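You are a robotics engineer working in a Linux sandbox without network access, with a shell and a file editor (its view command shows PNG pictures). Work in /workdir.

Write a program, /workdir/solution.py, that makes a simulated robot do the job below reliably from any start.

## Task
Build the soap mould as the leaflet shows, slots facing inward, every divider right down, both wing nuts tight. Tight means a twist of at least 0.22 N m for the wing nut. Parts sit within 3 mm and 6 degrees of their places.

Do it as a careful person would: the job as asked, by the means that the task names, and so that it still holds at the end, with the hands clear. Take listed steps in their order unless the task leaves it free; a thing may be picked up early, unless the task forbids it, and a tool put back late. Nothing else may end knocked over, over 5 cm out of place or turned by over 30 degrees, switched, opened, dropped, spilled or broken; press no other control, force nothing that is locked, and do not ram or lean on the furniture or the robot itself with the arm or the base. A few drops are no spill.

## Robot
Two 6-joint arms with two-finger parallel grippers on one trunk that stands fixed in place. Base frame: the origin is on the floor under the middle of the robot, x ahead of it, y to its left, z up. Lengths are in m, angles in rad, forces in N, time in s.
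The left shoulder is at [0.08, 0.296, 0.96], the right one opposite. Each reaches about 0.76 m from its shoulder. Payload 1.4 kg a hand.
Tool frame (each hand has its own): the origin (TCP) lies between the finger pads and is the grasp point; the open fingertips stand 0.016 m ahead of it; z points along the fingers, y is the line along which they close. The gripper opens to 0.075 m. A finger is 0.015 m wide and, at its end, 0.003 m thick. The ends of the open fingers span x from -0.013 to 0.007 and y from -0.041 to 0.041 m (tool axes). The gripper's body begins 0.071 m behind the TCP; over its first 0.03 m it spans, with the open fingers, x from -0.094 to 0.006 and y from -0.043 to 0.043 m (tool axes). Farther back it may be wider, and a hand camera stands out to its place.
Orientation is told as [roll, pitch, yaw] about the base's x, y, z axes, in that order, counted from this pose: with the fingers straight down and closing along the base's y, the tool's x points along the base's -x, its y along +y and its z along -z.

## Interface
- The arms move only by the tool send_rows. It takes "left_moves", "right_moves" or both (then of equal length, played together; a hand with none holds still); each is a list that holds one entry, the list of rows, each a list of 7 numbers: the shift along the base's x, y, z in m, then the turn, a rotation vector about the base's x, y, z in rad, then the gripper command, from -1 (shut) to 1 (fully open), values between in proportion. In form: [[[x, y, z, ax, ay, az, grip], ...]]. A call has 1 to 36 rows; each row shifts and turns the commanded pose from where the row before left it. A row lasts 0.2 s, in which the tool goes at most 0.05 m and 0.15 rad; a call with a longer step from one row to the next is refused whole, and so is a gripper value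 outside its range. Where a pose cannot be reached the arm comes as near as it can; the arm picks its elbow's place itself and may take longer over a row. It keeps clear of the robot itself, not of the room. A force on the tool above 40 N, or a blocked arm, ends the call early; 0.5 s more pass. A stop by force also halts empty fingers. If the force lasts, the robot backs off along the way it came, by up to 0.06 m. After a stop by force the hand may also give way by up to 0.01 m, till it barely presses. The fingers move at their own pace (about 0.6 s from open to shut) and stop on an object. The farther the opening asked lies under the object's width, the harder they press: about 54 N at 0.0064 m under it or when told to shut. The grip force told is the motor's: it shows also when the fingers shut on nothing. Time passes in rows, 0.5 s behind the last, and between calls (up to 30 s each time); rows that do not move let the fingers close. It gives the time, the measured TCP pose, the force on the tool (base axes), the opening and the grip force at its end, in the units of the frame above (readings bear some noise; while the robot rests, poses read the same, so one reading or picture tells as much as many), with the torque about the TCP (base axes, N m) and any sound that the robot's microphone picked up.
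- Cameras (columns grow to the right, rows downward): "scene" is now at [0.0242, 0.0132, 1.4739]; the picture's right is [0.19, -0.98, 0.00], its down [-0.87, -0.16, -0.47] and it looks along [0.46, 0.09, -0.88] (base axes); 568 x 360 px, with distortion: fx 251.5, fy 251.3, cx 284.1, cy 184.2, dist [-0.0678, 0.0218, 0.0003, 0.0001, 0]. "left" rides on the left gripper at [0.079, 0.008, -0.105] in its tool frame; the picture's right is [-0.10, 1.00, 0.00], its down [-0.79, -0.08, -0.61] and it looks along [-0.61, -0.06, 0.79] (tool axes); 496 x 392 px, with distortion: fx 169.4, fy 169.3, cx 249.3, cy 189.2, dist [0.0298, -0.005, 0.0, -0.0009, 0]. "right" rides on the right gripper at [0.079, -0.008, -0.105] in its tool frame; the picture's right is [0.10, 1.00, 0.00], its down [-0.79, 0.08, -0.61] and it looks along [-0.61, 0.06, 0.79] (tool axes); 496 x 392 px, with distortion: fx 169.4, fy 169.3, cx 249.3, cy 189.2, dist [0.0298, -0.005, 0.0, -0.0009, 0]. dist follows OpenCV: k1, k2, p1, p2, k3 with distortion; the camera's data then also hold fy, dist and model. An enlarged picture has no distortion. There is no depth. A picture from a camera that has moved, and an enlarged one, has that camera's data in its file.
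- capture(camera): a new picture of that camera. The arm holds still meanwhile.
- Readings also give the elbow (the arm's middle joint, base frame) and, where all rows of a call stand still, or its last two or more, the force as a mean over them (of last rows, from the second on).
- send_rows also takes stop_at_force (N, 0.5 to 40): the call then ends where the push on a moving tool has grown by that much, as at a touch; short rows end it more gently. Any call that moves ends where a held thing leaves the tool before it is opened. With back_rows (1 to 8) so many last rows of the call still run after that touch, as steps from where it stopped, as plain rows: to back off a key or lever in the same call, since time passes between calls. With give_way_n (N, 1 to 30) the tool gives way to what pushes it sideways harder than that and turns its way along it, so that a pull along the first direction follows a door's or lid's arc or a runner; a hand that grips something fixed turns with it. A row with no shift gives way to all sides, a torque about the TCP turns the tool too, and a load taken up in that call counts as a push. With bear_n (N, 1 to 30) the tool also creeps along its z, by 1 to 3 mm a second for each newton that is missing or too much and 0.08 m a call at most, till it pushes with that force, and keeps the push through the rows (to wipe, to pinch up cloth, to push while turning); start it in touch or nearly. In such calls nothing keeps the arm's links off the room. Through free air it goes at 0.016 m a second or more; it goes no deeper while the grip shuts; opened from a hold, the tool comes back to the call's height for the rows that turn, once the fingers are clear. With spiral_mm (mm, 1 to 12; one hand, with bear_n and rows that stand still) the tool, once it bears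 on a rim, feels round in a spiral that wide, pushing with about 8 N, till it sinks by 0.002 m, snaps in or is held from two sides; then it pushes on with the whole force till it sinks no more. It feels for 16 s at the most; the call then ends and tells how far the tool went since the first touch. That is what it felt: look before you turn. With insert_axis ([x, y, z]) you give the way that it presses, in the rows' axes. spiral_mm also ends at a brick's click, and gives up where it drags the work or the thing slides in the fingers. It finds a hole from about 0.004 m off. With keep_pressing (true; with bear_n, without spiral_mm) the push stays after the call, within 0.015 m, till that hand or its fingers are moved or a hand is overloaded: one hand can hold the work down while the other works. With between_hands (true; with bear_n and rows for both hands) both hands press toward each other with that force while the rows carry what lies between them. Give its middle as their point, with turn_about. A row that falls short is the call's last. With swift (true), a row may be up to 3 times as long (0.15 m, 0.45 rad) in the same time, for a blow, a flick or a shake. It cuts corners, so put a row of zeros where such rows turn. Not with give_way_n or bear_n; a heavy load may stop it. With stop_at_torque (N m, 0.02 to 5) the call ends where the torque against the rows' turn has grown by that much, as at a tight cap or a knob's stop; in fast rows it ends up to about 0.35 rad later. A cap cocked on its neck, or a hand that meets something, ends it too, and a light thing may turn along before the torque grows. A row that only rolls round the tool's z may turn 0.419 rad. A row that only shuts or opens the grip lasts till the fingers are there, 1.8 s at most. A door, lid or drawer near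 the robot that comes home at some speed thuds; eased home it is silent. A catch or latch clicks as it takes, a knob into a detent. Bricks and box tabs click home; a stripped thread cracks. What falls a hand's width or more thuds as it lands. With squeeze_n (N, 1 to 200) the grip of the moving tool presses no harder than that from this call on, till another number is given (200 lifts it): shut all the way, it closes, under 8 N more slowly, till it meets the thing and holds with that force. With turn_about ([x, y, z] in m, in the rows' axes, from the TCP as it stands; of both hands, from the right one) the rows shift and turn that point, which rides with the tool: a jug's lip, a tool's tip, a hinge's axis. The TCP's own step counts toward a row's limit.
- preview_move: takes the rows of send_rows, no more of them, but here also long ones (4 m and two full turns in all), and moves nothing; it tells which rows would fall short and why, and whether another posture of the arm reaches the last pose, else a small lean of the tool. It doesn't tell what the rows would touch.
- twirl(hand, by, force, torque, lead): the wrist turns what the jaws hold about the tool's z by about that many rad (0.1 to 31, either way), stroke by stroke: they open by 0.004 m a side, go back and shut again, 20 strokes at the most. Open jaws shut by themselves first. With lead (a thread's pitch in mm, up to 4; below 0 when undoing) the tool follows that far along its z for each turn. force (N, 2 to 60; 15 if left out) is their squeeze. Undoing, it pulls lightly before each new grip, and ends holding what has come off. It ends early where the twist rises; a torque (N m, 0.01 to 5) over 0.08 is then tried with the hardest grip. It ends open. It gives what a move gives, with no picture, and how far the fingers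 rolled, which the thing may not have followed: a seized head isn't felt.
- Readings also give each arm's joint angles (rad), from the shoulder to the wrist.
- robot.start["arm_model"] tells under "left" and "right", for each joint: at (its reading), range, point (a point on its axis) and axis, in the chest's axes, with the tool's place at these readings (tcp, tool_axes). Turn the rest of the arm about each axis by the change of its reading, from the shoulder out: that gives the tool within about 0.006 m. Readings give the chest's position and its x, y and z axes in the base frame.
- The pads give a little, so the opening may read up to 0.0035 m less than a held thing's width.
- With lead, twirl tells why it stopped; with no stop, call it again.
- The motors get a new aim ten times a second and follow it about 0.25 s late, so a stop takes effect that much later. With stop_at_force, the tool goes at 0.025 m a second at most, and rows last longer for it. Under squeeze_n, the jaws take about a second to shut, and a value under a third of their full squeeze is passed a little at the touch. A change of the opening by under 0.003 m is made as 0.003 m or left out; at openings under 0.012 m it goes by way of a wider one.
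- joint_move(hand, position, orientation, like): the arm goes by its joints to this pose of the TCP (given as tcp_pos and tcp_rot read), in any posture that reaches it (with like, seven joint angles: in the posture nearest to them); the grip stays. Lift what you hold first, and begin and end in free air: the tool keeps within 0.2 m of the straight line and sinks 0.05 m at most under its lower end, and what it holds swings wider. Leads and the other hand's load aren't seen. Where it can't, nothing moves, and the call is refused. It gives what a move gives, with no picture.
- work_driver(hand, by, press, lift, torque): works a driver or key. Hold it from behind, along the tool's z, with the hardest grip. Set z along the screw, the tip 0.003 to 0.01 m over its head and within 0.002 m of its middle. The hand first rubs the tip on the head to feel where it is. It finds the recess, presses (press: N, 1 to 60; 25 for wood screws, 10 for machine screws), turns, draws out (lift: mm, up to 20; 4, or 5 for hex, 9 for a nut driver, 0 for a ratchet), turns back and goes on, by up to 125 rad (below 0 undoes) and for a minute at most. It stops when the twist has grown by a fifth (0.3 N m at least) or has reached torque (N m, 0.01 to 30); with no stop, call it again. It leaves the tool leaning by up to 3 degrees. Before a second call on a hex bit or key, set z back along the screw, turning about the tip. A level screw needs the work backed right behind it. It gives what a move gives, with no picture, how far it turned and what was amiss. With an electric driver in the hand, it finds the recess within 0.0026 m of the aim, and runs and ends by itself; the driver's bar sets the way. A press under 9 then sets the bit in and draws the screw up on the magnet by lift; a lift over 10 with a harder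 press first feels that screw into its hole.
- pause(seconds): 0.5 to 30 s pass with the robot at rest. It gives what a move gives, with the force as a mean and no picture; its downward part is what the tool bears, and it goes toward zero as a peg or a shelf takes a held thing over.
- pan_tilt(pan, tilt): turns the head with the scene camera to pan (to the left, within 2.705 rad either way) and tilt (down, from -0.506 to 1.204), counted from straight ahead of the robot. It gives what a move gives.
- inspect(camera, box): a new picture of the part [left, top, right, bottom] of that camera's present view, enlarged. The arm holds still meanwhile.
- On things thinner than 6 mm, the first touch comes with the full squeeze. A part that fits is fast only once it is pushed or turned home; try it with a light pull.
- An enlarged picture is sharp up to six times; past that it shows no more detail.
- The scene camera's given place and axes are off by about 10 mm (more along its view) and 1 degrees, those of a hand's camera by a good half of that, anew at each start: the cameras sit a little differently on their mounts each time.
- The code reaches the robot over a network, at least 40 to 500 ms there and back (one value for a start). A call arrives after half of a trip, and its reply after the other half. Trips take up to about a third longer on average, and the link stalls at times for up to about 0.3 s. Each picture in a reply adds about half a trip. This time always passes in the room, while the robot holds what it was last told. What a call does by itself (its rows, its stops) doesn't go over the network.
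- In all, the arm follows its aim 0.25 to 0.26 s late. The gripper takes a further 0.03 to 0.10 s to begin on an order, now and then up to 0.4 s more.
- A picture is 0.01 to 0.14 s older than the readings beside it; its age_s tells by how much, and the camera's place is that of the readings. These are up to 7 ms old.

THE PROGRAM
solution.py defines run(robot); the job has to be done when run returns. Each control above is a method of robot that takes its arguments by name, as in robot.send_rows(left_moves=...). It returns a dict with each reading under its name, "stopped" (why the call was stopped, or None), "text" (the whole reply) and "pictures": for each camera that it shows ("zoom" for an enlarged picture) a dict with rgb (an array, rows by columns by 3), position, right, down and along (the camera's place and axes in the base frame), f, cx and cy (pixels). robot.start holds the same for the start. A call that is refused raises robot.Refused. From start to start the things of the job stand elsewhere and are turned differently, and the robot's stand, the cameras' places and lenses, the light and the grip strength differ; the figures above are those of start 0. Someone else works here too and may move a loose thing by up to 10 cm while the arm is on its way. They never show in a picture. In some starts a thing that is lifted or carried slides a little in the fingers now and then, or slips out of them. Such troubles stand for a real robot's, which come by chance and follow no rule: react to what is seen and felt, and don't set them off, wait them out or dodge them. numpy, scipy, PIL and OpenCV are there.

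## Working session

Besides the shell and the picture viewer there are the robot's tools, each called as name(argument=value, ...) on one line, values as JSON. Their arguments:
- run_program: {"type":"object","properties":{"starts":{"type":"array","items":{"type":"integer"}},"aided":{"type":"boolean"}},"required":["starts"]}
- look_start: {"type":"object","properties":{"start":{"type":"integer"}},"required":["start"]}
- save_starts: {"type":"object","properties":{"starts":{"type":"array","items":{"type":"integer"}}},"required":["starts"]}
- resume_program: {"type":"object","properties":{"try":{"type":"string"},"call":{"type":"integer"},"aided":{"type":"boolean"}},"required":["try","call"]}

Start 0 reads:
time: 0.0
left_tcp_pos: [0.319, 0.2318, 0.9821]
left_tcp_rot: [0.0, 0.002, 0.0]
left_ft_force: [-0.1, -0.3, 0.0]
left_torque: [0.02, -0.01, 0.0]
left_gripper_width: 0.075
left_gripper_force: 0.2
left_joint angles: [0.222, 0.148, 0.0, 1.658, 1.337, 1.571, 0.222]
left_elbow: [0.1168, 0.2869, 1.221]
right_tcp_pos: [0.2832, -0.429, 0.9802]
right_tcp_rot: [-0.012, 0.003, -0.002]
right_ft_force: [0.4, -0.5, 0.1]
right_torque: [0.01, -0.02, -0.04]
right_gripper_width: 0.075
right_gripper_force: 0.0
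right_joint angles: [-0.443, 0.091, 0.0, 1.731, 1.318, 1.583, -0.442]
right_elbow: [0.1002, -0.3191, 1.223]
chest position: [-0.0, 0.0, 0.9599]
chest axes: [[1.0, 0.0004, 0.0], [-0.0004, 1.0, 0.0], [0.0, 0.0, 1.0]]
head pan, tilt: [0.187, 1.082]
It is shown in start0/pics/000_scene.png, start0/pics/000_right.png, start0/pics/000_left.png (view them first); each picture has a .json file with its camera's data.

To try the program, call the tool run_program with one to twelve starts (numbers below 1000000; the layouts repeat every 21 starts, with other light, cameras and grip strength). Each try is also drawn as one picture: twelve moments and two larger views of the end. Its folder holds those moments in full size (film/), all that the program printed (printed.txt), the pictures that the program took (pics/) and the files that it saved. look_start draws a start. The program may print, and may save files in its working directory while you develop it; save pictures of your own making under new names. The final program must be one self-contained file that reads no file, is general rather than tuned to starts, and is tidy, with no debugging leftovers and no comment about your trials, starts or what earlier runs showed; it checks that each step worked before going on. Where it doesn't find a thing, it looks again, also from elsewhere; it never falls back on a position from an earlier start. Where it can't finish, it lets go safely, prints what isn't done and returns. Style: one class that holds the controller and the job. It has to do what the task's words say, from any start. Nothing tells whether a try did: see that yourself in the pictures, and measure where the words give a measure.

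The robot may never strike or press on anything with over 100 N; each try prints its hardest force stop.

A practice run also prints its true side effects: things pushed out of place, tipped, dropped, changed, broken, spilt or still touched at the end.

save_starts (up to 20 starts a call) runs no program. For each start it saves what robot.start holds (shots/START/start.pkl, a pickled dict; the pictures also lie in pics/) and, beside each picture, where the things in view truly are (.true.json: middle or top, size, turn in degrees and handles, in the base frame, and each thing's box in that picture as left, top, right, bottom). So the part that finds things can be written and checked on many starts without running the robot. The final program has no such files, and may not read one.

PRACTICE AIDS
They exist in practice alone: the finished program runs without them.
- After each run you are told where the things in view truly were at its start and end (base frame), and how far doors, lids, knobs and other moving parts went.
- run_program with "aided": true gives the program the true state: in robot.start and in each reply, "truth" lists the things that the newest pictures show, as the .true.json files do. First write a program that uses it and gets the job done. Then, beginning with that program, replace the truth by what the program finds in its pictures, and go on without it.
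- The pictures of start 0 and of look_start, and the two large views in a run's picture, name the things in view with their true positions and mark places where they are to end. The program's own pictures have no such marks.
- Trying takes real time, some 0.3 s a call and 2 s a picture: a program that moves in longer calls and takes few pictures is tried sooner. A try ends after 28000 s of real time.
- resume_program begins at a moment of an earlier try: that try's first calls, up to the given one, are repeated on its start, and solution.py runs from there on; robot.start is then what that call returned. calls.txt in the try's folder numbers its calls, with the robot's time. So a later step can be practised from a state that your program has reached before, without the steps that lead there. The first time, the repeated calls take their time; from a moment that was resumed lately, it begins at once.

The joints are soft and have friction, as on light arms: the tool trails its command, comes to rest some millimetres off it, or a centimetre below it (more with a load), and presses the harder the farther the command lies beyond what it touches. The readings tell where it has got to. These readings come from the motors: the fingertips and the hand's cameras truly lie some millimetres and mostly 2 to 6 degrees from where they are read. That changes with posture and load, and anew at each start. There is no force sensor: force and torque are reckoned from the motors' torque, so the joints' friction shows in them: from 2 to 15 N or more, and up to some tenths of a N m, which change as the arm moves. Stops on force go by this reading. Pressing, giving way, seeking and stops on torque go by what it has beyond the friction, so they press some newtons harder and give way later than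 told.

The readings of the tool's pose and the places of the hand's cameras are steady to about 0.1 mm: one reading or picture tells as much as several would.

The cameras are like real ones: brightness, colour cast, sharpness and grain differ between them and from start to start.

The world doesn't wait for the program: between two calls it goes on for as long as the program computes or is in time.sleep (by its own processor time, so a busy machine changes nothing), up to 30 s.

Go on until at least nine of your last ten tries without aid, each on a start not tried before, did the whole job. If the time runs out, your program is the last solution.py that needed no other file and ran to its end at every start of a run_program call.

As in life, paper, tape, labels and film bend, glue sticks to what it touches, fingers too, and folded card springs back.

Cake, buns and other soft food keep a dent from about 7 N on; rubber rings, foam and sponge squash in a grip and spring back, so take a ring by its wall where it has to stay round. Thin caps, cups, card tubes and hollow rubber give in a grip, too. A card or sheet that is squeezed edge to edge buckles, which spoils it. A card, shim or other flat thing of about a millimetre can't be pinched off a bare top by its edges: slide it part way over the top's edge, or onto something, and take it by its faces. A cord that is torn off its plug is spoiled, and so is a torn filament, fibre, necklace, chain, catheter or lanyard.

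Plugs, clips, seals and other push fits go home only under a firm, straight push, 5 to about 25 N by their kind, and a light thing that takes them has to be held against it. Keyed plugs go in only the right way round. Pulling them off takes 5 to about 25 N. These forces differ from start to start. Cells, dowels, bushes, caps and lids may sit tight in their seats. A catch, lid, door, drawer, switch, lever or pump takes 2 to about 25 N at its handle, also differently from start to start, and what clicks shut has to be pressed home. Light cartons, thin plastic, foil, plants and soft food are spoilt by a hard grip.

```bash
cd /workdir; ls -laR . | head -50; cat start0/pics/*.json; nproc; free -g; python3 -V
```

```text
.:
total 16
drwxr-xr-x  4 agent agent 4096 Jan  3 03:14 .
drwxr-xr-x 22 root  root  4096 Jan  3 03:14 ..
drwxr-xr-x  2 agent agent 4096 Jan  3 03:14 pics
drwxr-xr-x  3 agent agent 4096 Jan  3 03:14 start0

./pics:
total 8
drwxr-xr-x 2 agent agent 4096 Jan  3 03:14 .
drwxr-xr-x 4 agent agent 4096 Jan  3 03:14 ..

./start0:
total 12
drwxr-xr-x 3 agent agent 4096 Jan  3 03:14 .
drwxr-xr-x 4 agent agent 4096 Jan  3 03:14 ..
drwxr-xr-x 2 agent agent 4096 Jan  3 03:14 pics

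./start0/pics:
total 840
drwxr-xr-x 2 agent agent   4096 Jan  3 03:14 .
drwxr-xr-x 3 agent agent   4096 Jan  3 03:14 ..
-rw-r--r-- 1 agent agent    271 Jan  1  1970 000_left.json
-rw-r--r-- 1 agent agent 275177 Jan  1  1970 000_left.png
-rw-r--r-- 1 agent agent    274 Jan  1  1970 000_right.json
-rw-r--r-- 1 agent agent 286358 Jan  1  1970 000_right.png
-rw-r--r-- 1 agent agent    276 Jan  1  1970 000_scene.json
-rw-r--r-- 1 agent agent 271929 Jan  1  1970 000_scene.png
{"position": [0.2415, 0.2393, 1.0855], "right": [0.096, 0.9953, -0.0007], "down": [0.7888, -0.0756, 0.61], "along": [0.6072, -0.059, -0.7924], "f": 169.4, "cx": 249.3, "cy": 189.2, "fy": 169.3, "dist": [0.0298, -0.005, 0.0, -0.0009, 0], "model": "radial", "age_s": 0.035}{"position": [0.2041, -0.4348, 1.0871], "right": [-0.0969, 0.9952, -0.0123], "down": [0.7896, 0.0844, 0.6079], "along": [0.606, 0.0492, -0.7939], "f": 169.4, "cx": 249.3, "cy": 189.2, "fy": 169.3, "dist": [0.0298, -0.005, 0.0, -0.0009, 0], "model": "radial", "age_s": 0.027}{"position": [0.0242, 0.0132, 1.4739], "right": [0.1855, -0.9826, 0.0], "down": [-0.8676, -0.1638, -0.4695], "along": [0.4613, 0.0871, -0.8829], "f": 251.5, "cx": 284.1, "cy": 184.2, "fy": 251.3, "dist": [-0.0678, 0.0218, 0.0003, 0.0001, 0], "model": "radial", "age_s": 0.019}2
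               total        used        free      shared  buff/cache   available
Mem:               3           0           3           0           0           3
Swap:              0           0           0
Python 3.13.15
```

View /workdir/start0/pics/000_scene.png

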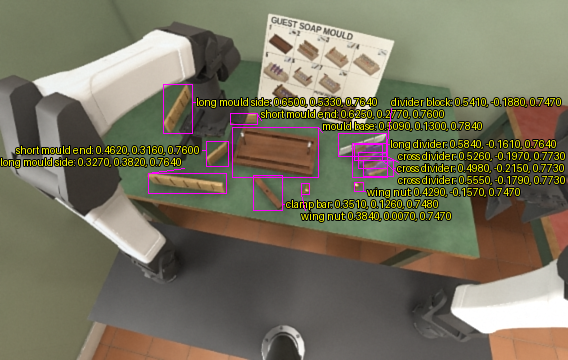

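View /workdir/start0/pics/000_right.png

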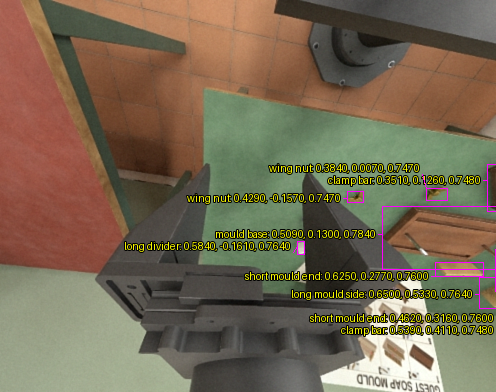

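View /workdir/start0/pics/000_left.png

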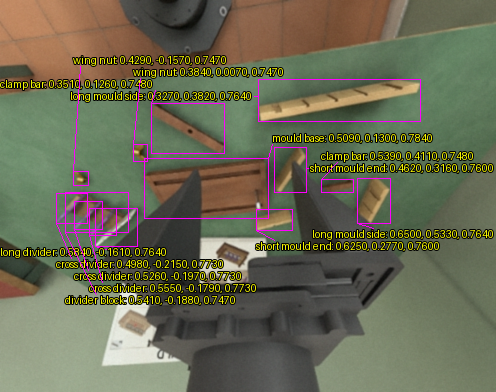

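save_starts(starts=[0,1,2,3,4,5,6,7,8,9,10,11,12,13,14,15,16,17,18,19])

```text
shots/0: start.pkl, pics/000_scene.true.json, pics/000_right.true.json, pics/000_left.true.json
shots/1: start.pkl, pics/000_scene.true.json, pics/000_right.true.json, pics/000_left.true.json
shots/2: start.pkl, pics/000_scene.true.json, pics/000_right.true.json, pics/000_left.true.json
shots/3: start.pkl, pics/000_scene.true.json, pics/000_right.true.json, pics/000_left.true.json
shots/4: start.pkl, pics/000_scene.true.json, pics/000_right.true.json, pics/000_left.true.json
shots/5: start.pkl, pics/000_scene.true.json, pics/000_right.true.json, pics/000_left.true.json
shots/6: start.pkl, pics/000_scene.true.json, pics/000_right.true.json, pics/000_left.true.json
shots/7: start.pkl, pics/000_scene.true.json, pics/000_right.true.json, pics/000_left.true.json
shots/8: start.pkl, pics/000_scene.true.json, pics/000_right.true.json, pics/000_left.true.json
shots/9: start.pkl, pics/000_scene.true.json, pics/000_right.true.json, pics/000_left.true.json
shots/10: start.pkl, pics/000_scene.true.json, pics/000_right.true.json, pics/000_left.true.json
shots/11: start.pkl, pics/000_scene.true.json, pics/000_right.true.json, pics/000_left.true.json
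shots/12: start.pkl, pics/000_scene.true.json, pics/000_right.true.json, pics/000_left.true.json
shots/13: start.pkl, pics/000_scene.true.json, pics/000_right.true.json, pics/000_left.true.json
shots/14: start.pkl, pics/000_scene.true.json, pics/000_right.true.json, pics/000_left.true.json
shots/15: start.pkl, pics/000_scene.true.json, pics/000_right.true.json, pics/000_left.true.json
shots/16: start.pkl, pics/000_scene.true.json, pics/000_right.true.json, pics/000_left.true.json
shots/17: start.pkl, pics/000_scene.true.json, pics/000_right.true.json, pics/000_left.true.json
shots/18: start.pkl, pics/000_scene.true.json, pics/000_right.true.json, pics/000_left.true.json
shots/19: start.pkl, pics/000_scene.true.json, pics/000_right.true.json, pics/000_left.true.json
```

look_start(start=1)

```text
time: 0.0
left_tcp_pos: [0.2694, 0.0349, 0.9622]
left_tcp_rot: [0.014, 0.005, -0.003]
left_ft_force: [0.3, -0.7, 0.0]
left_torque: [0.02, -0.01, -0.01]
left_gripper_width: 0.0749
left_gripper_force: 0.0
left_joint angles: [0.812, 0.38, 0.0, 1.442, 1.333, 1.576, 0.806]
left_elbow: [0.1409, 0.214, 1.2049]
right_tcp_pos: [0.2814, -0.2781, 1.0218]
right_tcp_rot: [0.005, -0.011, 0.0]
right_ft_force: [0.0, 0.0, 0.4]
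right_torque: [0.05, -0.02, 0.01]
right_gripper_width: 0.0749
right_gripper_force: 0.0
right_joint angles: [0.08, -0.023, 0.0, 1.679, 1.473, 1.567, 0.08]
right_elbow: [0.074, -0.2989, 1.224]
chest position: [0.0, -0.0002, 0.96]
chest axes: [[1.0, 0.0, 0.0], [0.0, 1.0, 0.0], [0.0, 0.0, 1.0]]
pictures: runs/002_start1/pics/000_scene.png, runs/002_start1/pics/000_right.png, runs/002_start1/pics/000_left.png
```

```bash
cd /workdir; cat shots/0/pics/000_scene.true.json; echo; python3 -c "
import pickle
d=pickle.load(open('shots/0/start.pkl','rb'))
for k,v in d.items():
    if k=='pictures':
        for c,p in v.items(): print(c,{a:(b.shape if a=='rgb' else b) for a,b in p.items()})
    else: print(k,repr(v))
"; pip list 2>/dev/null; which gcc g++
```

```text
{"time_s": 0.0, "things": [{"name": "mould base", "centre": [0.509, 0.13, 0.784], "size": [0.27, 0.15, 0.088], "yaw": -90.0, "tilt": 0, "foot_top_z": [0.74, 0.828], "box": [232, 127, 318, 177]}, {"name": "long mould side", "centre": [0.327, 0.382, 0.764], "size": [0.244, 0.012, 0.048], "yaw": 92.0, "tilt": 0, "foot_top_z": [0.74, 0.788], "box": [148, 173, 226, 193]}, {"name": "short mould end", "centre": [0.462, 0.316, 0.76], "size": [0.1, 0.01, 0.04], "yaw": -31.0, "tilt": 0, "foot_top_z": [0.74, 0.78], "box": [206, 141, 228, 166]}, {"name": "clamp bar", "centre": [0.351, 0.126, 0.748], "size": [0.018, 0.136, 0.016], "yaw": 139.0, "tilt": 0, "foot_top_z": [0.74, 0.756], "box": [253, 175, 282, 210]}, {"name": "long mould side", "centre": [0.65, 0.533, 0.764], "size": [0.244, 0.012, 0.048], "yaw": 178.0, "tilt": 0, "foot_top_z": [0.74, 0.788], "box": [163, 84, 192, 133]}, {"name": "short mould end", "centre": [0.625, 0.277, 0.76], "size": [0.1, 0.01, 0.04], "yaw": -76.0, "tilt": 0, "foot_top_z": [0.74, 0.78], "box": [230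, 113, 257, 124]}, {"name": "clamp bar", "centre": [0.539, 0.411, 0.748], "size": [0.018, 0.136, 0.016], "yaw": 6.0, "tilt": 0, "foot_top_z": [0.74, 0.756]}, {"name": "long divider", "centre": [0.584, -0.161, 0.764], "size": [0.18, 0.004, 0.036], "yaw": -58.0, "tilt": 0, "foot_top_z": [0.746, 0.782], "box": [338, 133, 386, 156]}, {"name": "cross divider", "centre": [0.498, -0.215, 0.773], "size": [0.1, 0.004, 0.054], "yaw": -58.0, "tilt": 0, "foot_top_z": [0.746, 0.8], "box": [363, 160, 393, 176]}, {"name": "cross divider", "centre": [0.526, -0.197, 0.773], "size": [0.1, 0.004, 0.054], "yaw": -58.0, "tilt": 0, "foot_top_z": [0.746, 0.8], "box": [358, 152, 387, 168]}, {"name": "cross divider", "centre": [0.555, -0.179, 0.773], "size": [0.1, 0.004, 0.054], "yaw": -58.0, "tilt": 0, "foot_top_z": [0.746, 0.8], "box": [354, 144, 382, 160]}, {"name": "wing nut", "centre": [0.384, 0.007, 0.747], "size": [0.038, 0.015, 0.02], "yaw": 160.0, "tilt": 90, "foot_top_z": [0.74, 0.755], "box": [301, 183, 309, 194]}, {"name": "wing nut", "centre": [0.429, -0.157, 0.747], "size": [0.038, 0.015, 0.02], "yaw": -32.0, "tilt": 90, "foot_top_z": [0.74, 0.755], "box": [354, 182, 363, 191]}, {"name": "divider block", "centre": [0.541, -0.188, 0.747], "size": [0.07, 0.122, 0.014], "yaw": -58.0, "tilt": 0, "foot_top_z": [0.74, 0.754], "box": [352, 143, 387, 177]}]}
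stopped None
text 'time: 0.0\nleft_tcp_pos: [0.319, 0.2318, 0.9821]\nleft_tcp_rot: [0.0, 0.002, 0.0]\nleft_ft_force: [-0.1, -0.3, 0.0]\nleft_torque: [0.02, -0.01, 0.0]\nleft_gripper_width: 0.075\nleft_gripper_force: 0.2\nleft_joint angles: [0.222, 0.148, 0.0, 1.658, 1.337, 1.571, 0.222]\nleft_elbow: [0.1168, 0.2869, 1.221]\nright_tcp_pos: [0.2832, -0.429, 0.9802]\nright_tcp_rot: [-0.012, 0.003, -0.002]\nright_ft_force: [0.4, -0.5, 0.1]\nright_torque: [0.01, -0.02, -0.04]\nright_gripper_width: 0.075\nright_gripper_force: 0.0\nright_joint angles: [-0.443, 0.091, 0.0, 1.731, 1.318, 1.583, -0.442]\nright_elbow: [0.1002, -0.3191, 1.223]\nchest position: [-0.0, 0.0, 0.9599]\nchest axes: [[1.0, 0.0004, 0.0], [-0.0004, 1.0, 0.0], [0.0, 0.0, 1.0]]\nhead pan, tilt: [0.187, 1.082]'
time 0.0
left_tcp_pos [0.319, 0.2318, 0.9821]
left_tcp_rot [0.0, 0.002, 0.0]
left_ft_force [-0.1, -0.3, 0.0]
left_torque [0.02, -0.01, 0.0]
left_gripper_width 0.075
left_gripper_force 0.2
left_joint angles [0.222, 0.148, 0.0, 1.658, 1.337, 1.571, 0.222]
left_elbow [0.1168, 0.2869, 1.221]
right_tcp_pos [0.2832, -0.429, 0.9802]
right_tcp_rot [-0.012, 0.003, -0.002]
right_ft_force [0.4, -0.5, 0.1]
right_torque [0.01, -0.02, -0.04]
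right_gripper_width 0.075
right_gripper_force 0.0
right_joint angles [-0.443, 0.091, 0.0, 1.731, 1.318, 1.583, -0.442]
right_elbow [0.1002, -0.3191, 1.223]
chest position [-0.0, 0.0, 0.9599]
chest axes [[1.0, 0.0004, 0.0], [-0.0004, 1.0, 0.0], [0.0, 0.0, 1.0]]
head pan, tilt [0.187, 1.082]
scene {'position': array([0.0242, 0.0132, 1.4739]), 'right': array([ 0.1855, -0.9826,  0.    ]), 'down': array([-0.8676, -0.1638, -0.4695]), 'along': array([ 0.4613,  0.0871, -0.8829]), 'f': 251.5, 'cx': 284.1, 'cy': 184.2, 'fy': 251.3, 'dist': array([-0.0678,  0.0218,  0.0003,  0.0001,  0.    ]), 'model': 'radial', 'age_s': 0.019, 'rgb': (360, 568, 3)}
right {'position': array([ 0.2041, -0.4348,  1.0871]), 'right': array([-0.0969,  0.9952, -0.0123]), 'down': array([0.7896, 0.0844, 0.6079]), 'along': array([ 0.606 ,  0.0492, -0.7939]), 'f': 169.4, 'cx': 249.3, 'cy': 189.2, 'fy': 169.3, 'dist': array([ 0.0298, -0.005 ,  0.    , -0.0009,  0.    ]), 'model': 'radial', 'age_s': 0.027, 'rgb': (392, 496, 3)}
left {'position': array([0.2415, 0.2393, 1.0855]), 'right': array([ 9.600e-02,  9.953e-01, -7.000e-04]), 'down': array([ 0.7888, -0.0756,  0.61  ]), 'along': array([ 0.6072, -0.059 , -0.7924]), 'f': 169.4, 'cx': 249.3, 'cy': 189.2, 'fy': 169.3, 'dist': array([ 0.0298, -0.005 ,  0.    , -0.0009,  0.    ]), 'model': 'radial', 'age_s': 0.035, 'rgb': (392, 496, 3)}
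arm_model {'left': {'at': [0.22218, 0.148, 0.0, 1.65806, 1.33727, 1.5701, 0.22183], 'range': [[-2.58309, 3.01942], [-1.53589, 2.05949], [0.0, 0.0], [0.03491, 3.05433], [-1.53589, 1.53589], [0.03491, 3.10669], [-2.05949, 2.05949]], 'point': [[0.06, 0.3, -0.0409], [0.0795, 0.2956, 0.0], [0.0795, 0.2956, 0.0], [0.1175, 0.287, 0.2611], [0.3635, 0.2314, 0.2623], [0.4019, 0.2228, 0.1883], [0.3633, 0.2315, 0.153]], 'axis': [[0.0, 0.0, -1.0], [0.2203, 0.9754, 0.0], [0.0, 0.0, 0.0], [0.2203, 0.9754, 0.0], [0.2203, 0.9754, 0.0], [0.9754, -0.2203, -0.0018], [0.0019, 0.0002, 1.0]], 'slides': [False, False, False, False, False, False, False], 'tcp': [0.3191, 0.2315, 0.0221], 'tool_axes': [[-1.0, 0.0004, 0.0019], [0.0004, 1.0, -0.0002], [-0.0019, -0.0002, -1.0]]}, 'right': {'at': [-0.44384, 0.09023, 0.0, 1.73102, 1.31807, 1.58336, -0.44122], 'range': [[-2.58309, 3.01942], [-1.53589, 2.05949], [0.0, 0.0], [0.03491, 3.05433], [-1.53589, 1.53589], [0.03491, 3.10669], [-2.05949, 2.05949]], 'point': [[0.06, -0.3, -0.0409], [0.0781, -0.3086, 0.0], [0.0781, -0.3086, 0.0], [0.0996, -0.3188, 0.2629], [0.3273, -0.4271, 0.2604], [0.3632, -0.4442, 0.1864], [0.3274, -0.4276, 0.1511]], 'axis': [[0.0, 0.0, 1.0], [0.4294, 0.9031, 0.0], [0.0, 0.0, 0.0], [0.4294, 0.9031, 0.0], [0.4294, 0.9031, 0.0], [-0.9031, 0.4294, -0.0024], [-0.0033, -0.0125, -0.9999]], 'slides': [False, False, False, False, False, False, False], 'tcp': [0.2829, -0.4292, 0.0202], 'tool_axes': [[-1.0, 0.0027, 0.0032], [0.0026, 0.9999, -0.0125], [-0.0033, -0.0125, -0.9999]]}}which: no gcc in (/usr/local/sbin:/usr/local/bin:/usr/sbin:/usr/bin:/sbin:/bin)
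which: no g++ in (/usr/local/sbin:/usr/local/bin:/usr/sbin:/usr/bin:/sbin:/bin)
```

View /workdir/runs/002_start1/pics/000_scene.png

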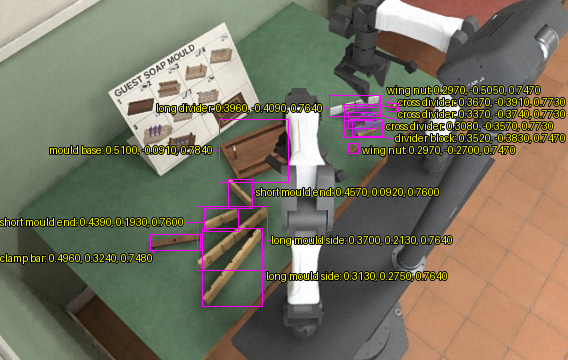

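```bash
cd /workdir; python3 -c "
import pickle,json,numpy as np
np.set_printoptions(precision=3,suppress=True,linewidth=200)
for s in range(20):
    d=pickle.load(open(f'shots/{s}/start.pkl','rb'))
    p=d['pictures']['scene']
    print('==',s,'cam',p['position'],p['along'],p['f'],p['rgb'].shape,d.get('head pan, tilt'),'L',d['left_tcp_pos'],'R',d['right_tcp_pos'],d['chest position'])
    print('   ',[(c,d['pictures'][c]['f'],d['pictures'][c]['rgb'].shape) for c in d['pictures']])
    T={}
    for c in ['scene','left','right']:
        for t in json.load(open(f'shots/{s}/pics/000_{c}.true.json'))['things']:
            T[(t['name'],tuple(t['centre']))]=t
    for k in sorted(T): t=T[k]; print('     ',t['name'],t['centre'],t['size'],t['yaw'],t['tilt'],t['foot_top_z'])
" > /tmp/all.txt; grep -A1 '==' /tmp/all.txt; python3 -c "
import scipy,cv2,numpy,PIL;print(scipy.__version__,cv2.__version__,numpy.__version__,PIL.__version__)"; python3 -c "help('modules')" 2>/dev/null | tail -90 | tr -s ' ' | tr '\n' ' '
```

```text
== 0 cam [0.024 0.013 1.474] [ 0.461  0.087 -0.883] 251.5 (360, 568, 3) [0.187, 1.082] L [0.319, 0.2318, 0.9821] R [0.2832, -0.429, 0.9802] [-0.0, 0.0, 0.9599]
    [('scene', 251.5, (360, 568, 3)), ('right', 169.4, (392, 496, 3)), ('left', 169.4, (392, 496, 3))]
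--
== 1 cam [-0.082  0.558  1.947] [ 0.336 -0.406 -0.85 ] 458.5 (360, 568, 3) None L [0.2694, 0.0349, 0.9622] R [0.2814, -0.2781, 1.0218] [0.0, -0.0002, 0.96]
    [('scene', 458.5, (360, 568, 3)), ('right', 169.4, (392, 496, 3)), ('left', 169.4, (392, 496, 3))]
--
== 2 cam [-0.099 -0.305  1.701] [ 0.525  0.349 -0.776] 458.5 (360, 568, 3) None L [0.3158, 0.1061, 0.963] R [0.2593, -0.4687, 0.9616] [0.0001, 0.0002, 0.96]
    [('scene', 458.5, (360, 568, 3)), ('right', 169.4, (392, 496, 3)), ('left', 169.4, (392, 496, 3))]
--
== 3 cam [-0.278  0.699  1.891] [ 0.471 -0.443 -0.763] 458.5 (360, 568, 3) None L [0.3104, 0.1223, 0.9867] R [0.2648, -0.4558, 0.989] [-0.0002, 0.0, 0.9599]
    [('scene', 458.5, (360, 568, 3)), ('right', 169.4, (392, 496, 3)), ('left', 169.4, (392, 496, 3))]
--
== 4 cam [-0.528 -0.824  2.017] [ 0.557  0.529 -0.64 ] 458.5 (360, 568, 3) None L [0.3249, 0.2231, 0.9622] R [0.28, -0.4342, 0.9607] [-0.0001, -0.0001, 0.9598]
    [('scene', 458.5, (360, 568, 3)), ('right', 169.4, (392, 496, 3)), ('left', 169.4, (392, 496, 3))]
--
== 5 cam [ 0.15  -1.506  1.772] [ 0.157  0.833 -0.53 ] 458.5 (360, 568, 3) None L [0.27, 0.0447, 0.963] R [0.3654, -0.298, 0.9627] [-0.0003, -0.0003, 0.9599]
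    [('scene', 458.5, (360, 568, 3)), ('right', 169.4, (392, 496, 3)), ('left', 169.4, (392, 496, 3))]
--
== 6 cam [ 0.322 -0.675  1.551] [ 0.153  0.718 -0.679] 377.7 (360, 568, 3) None L [0.3052, 0.1337, 0.9631] R [0.2769, -0.441, 0.963] [-0.0, 0.0, 0.9599]
    [('scene', 377.7, (360, 568, 3)), ('right', 169.4, (392, 496, 3)), ('left', 169.4, (392, 496, 3))]
--
== 7 cam [0.235 0.577 1.64 ] [ 0.17  -0.531 -0.83 ] 307.9 (360, 568, 3) None L [0.2965, 0.4061, 0.9805] R [0.3051, -0.2885, 0.9827] [0.0001, 0.0002, 0.96]
    [('scene', 307.9, (360, 568, 3)), ('right', 169.4, (392, 496, 3)), ('left', 169.4, (392, 496, 3))]
--
== 8 cam [-0.511 -0.925  2.054] [ 0.531  0.554 -0.641] 458.5 (360, 568, 3) None L [0.3312, 0.2155, 0.9623] R [0.2762, -0.4429, 0.9989] [-0.0, 0.0001, 0.96]
    [('scene', 458.5, (360, 568, 3)), ('right', 169.4, (392, 496, 3)), ('left', 169.4, (392, 496, 3))]
--
== 9 cam [0.098 0.692 1.542] [ 0.357 -0.552 -0.753] 335.3 (360, 568, 3) None L [0.3498, 0.1833, 0.9629] R [0.2756, -0.444, 0.9617] [-0.0, 0.0, 0.9598]
    [('scene', 335.3, (360, 568, 3)), ('right', 169.4, (392, 496, 3)), ('left', 169.4, (392, 496, 3))]
--
== 10 cam [ 0.117 -0.549  1.663] [ 0.363  0.479 -0.799] 373.5 (360, 568, 3) None L [0.2949, 0.4127, 0.9606] R [0.2204, -0.5074, 0.9991] [0.0002, 0.0002, 0.9601]
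    [('scene', 373.5, (360, 568, 3)), ('right', 169.4, (392, 496, 3)), ('left', 169.4, (392, 496, 3))]
--
== 11 cam [ 0.262 -0.499  1.744] [ 0.226  0.506 -0.832] 371.4 (360, 568, 3) None L [0.3054, 0.1335, 1.0047] R [0.2643, -0.4626, 1.0084] [-0.0, 0.0, 0.9601]
    [('scene', 371.4, (360, 568, 3)), ('right', 169.4, (392, 496, 3)), ('left', 169.4, (392, 496, 3))]
--
== 12 cam [ 0.238 -0.739  1.902] [ 0.182  0.577 -0.796] 458.5 (360, 568, 3) None L [0.3061, 0.1251, 0.9825] R [0.3093, -0.1269, 0.9827] [-0.0001, 0.0001, 0.96]
    [('scene', 458.5, (360, 568, 3)), ('right', 169.4, (392, 496, 3)), ('left', 169.4, (392, 496, 3))]
--
== 13 cam [ 0.135 -0.508  1.654] [ 0.296  0.501 -0.813] 300.9 (360, 568, 3) None L [0.3244, 0.2196, 0.9613] R [0.2817, -0.4346, 0.9624] [-0.0002, -0.0001, 0.96]
    [('scene', 300.9, (360, 568, 3)), ('right', 169.4, (392, 496, 3)), ('left', 169.4, (392, 496, 3))]
--
== 14 cam [ 0.249 -0.484  1.703] [ 0.165  0.585 -0.794] 373.0 (360, 568, 3) None L [0.2951, 0.1525, 0.9828] R [0.2826, -0.433, 1.0034] [-0.0, 0.0, 0.9601]
    [('scene', 373.0, (360, 568, 3)), ('right', 169.4, (392, 496, 3)), ('left', 169.4, (392, 496, 3))]
--
== 15 cam [ 0.102 -0.079  1.858] [ 0.301  0.089 -0.949] 452.7 (360, 568, 3) None L [0.2905, 0.4138, 0.9592] R [0.2727, -0.5766, 0.9637] [0.0001, -0.0, 0.9602]
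    [('scene', 452.7, (360, 568, 3)), ('right', 169.4, (392, 496, 3)), ('left', 169.4, (392, 496, 3))]
--
== 16 cam [0.344 0.142 1.797] [ 0.153 -0.098 -0.983] 447.1 (360, 568, 3) None L [0.2683, 0.4559, 0.9818] R [0.3369, -0.204, 0.9825] [-0.0001, 0.0, 0.9601]
    [('scene', 447.1, (360, 568, 3)), ('right', 169.4, (392, 496, 3)), ('left', 169.4, (392, 496, 3))]
--
== 17 cam [-0.216 -1.163  2.035] [ 0.399  0.627 -0.669] 458.5 (360, 568, 3) None L [0.293, 0.4118, 0.9811] R [0.2216, -0.5063, 0.9826] [0.0001, -0.0002, 0.96]
    [('scene', 458.5, (360, 568, 3)), ('right', 169.4, (392, 496, 3)), ('left', 169.4, (392, 496, 3))]
--
== 18 cam [0.007 0.313 2.17 ] [ 0.238 -0.153 -0.959] 458.5 (360, 568, 3) None L [0.2538, 0.0991, 1.0171] R [0.2816, -0.1761, 1.0158] [-0.0, -0.0, 0.96]
    [('scene', 458.5, (360, 568, 3)), ('right', 169.4, (392, 496, 3)), ('left', 169.4, (392, 496, 3))]
--
== 19 cam [ 0.247 -0.613  1.532] [ 0.254  0.644 -0.722] 343.7 (360, 568, 3) None L [0.2483, 0.1126, 1.0268] R [0.3068, -0.1364, 0.9848] [0.0001, -0.0, 0.9598]
    [('scene', 343.7, (360, 568, 3)), ('right', 169.4, (392, 496, 3)), ('left', 169.4, (392, 496, 3))]
1.16.1 4.12.0 2.3.5 12.3.0
 Please wait a moment while I gather a list of all available modules...  OpenGL _stat fcntl readline PIL _statistics filecmp reprlib __future__ _string fileinput resource __hello__ _strptime fnmatch rlcompleter __phello__ _struct fractions robot_link _abc _suggestions fsspec runpy _aix_support _symtable ftplib sched _android_support _sysconfig functools scipy _apple_support _sysconfigdata__linux_x86_64-linux-gnu gc secrets _ast _testbuffer genericpath select _asyncio _testcapi getopt selectors _bisect _testclinic getpass shelve _blake2 _testclinic_limited gettext shlex _bz2 _testexternalinspection glfw shutil _codecs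 _testimportmultiple glob signal _codecs_cn _testinternalcapi graphlib site _codecs_hk _testlimitedcapi grp smtplib _codecs_iso2022 _testmultiphase gzip socket _codecs_jp _testsinglephase hashlib socketserver _codecs_kr _thread heapq sqlite3 _codecs_tw _threading_local hmac sre_compile _collections _tokenize html sre_constants _collections_abc _tracemalloc http sre_parse _colorize _typing idlelib ssl _compat_pickle _uuid imaplib stat _compression _warnings importlib statistics _contextvars _weakref importlib_resources string _csv _weakrefset inspect stringprep _ctypes _xxtestfuzz io struct _ctypes_test _zoneinfo ipaddress subprocess _curses abc itertools symtable _curses_panel absl json sys _datetime antigravity keyword sysconfig _dbm argparse linecache syslog _decimal array locale tabnanny _elementtree ast logging tarfile _functools asyncio lzma tempfile _gdbm atexit mailbox termios _hashlib base64 marshal test _heapq bdb math textwrap _imp binascii mimetypes this _interpchannels bisect mmap threading _interpqueues builtins modulefinder time _interpreters bz2 mujoco timeit _io cProfile multiprocessing tkinter _ios_support calendar netrc token _json cmath ntpath tokenize _locale cmd nturl2path tomllib _lsprof code numbers trace _lzma codecs numpy traceback _markupbase codeop opcode tracemalloc _md5 collections operator tty _multibytecodec colorsys optparse turtle _multiprocessing compileall os turtledemo _opcode concurrent pathlib types _opcode_metadata configparser pdb typing _operator contextlib pickle typing_extensions _osx_support contextvars pickletools unicodedata _pickle copy pkgutil unittest _posixshmem copyreg platform urllib _posixsubprocess csv plistlib uuid _py_abc ctypes poplib venv _pydatetime curses posix warnings _pydecimal cv2 posixpath wave _pyio dataclasses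 pprint weakref _pylong datetime profile webbrowser _pyrepl dbm pstats wsgiref _queue decimal pty xml _random difflib pwd xmlrpc _sha1 dis py_compile xxlimited _sha2 doctest pyclbr xxlimited_35 _sha3 email pydoc xxsubtype _signal encodings pydoc_data zipapp _sitebuiltins ensurepip pyexpat zipfile _socket enum queue zipimport _sqlite3 errno quopri zipp _sre etils random zlib _ssl faulthandler re zoneinfo  Enter any module name to get more help. Or, type "modules spam" to search for modules whose name or summary contain the string "spam".  
```

```bash
cd /workdir; mkdir -p v; python3 -c "
import pickle,numpy as np
from PIL import Image
for b in range(2):
    W=Image.new('RGB',(568*3,360*4))
    for i in range(10):
        s=b*10+i
        d=pickle.load(open(f'shots/{s}/start.pkl','rb'))
        W.paste(Image.fromarray(d['pictures']['scene']['rgb']),((i%3)*568,(i//3)*360))
    W.save(f'v/scenes{b}.png')
"
```

```text
(no output)
```

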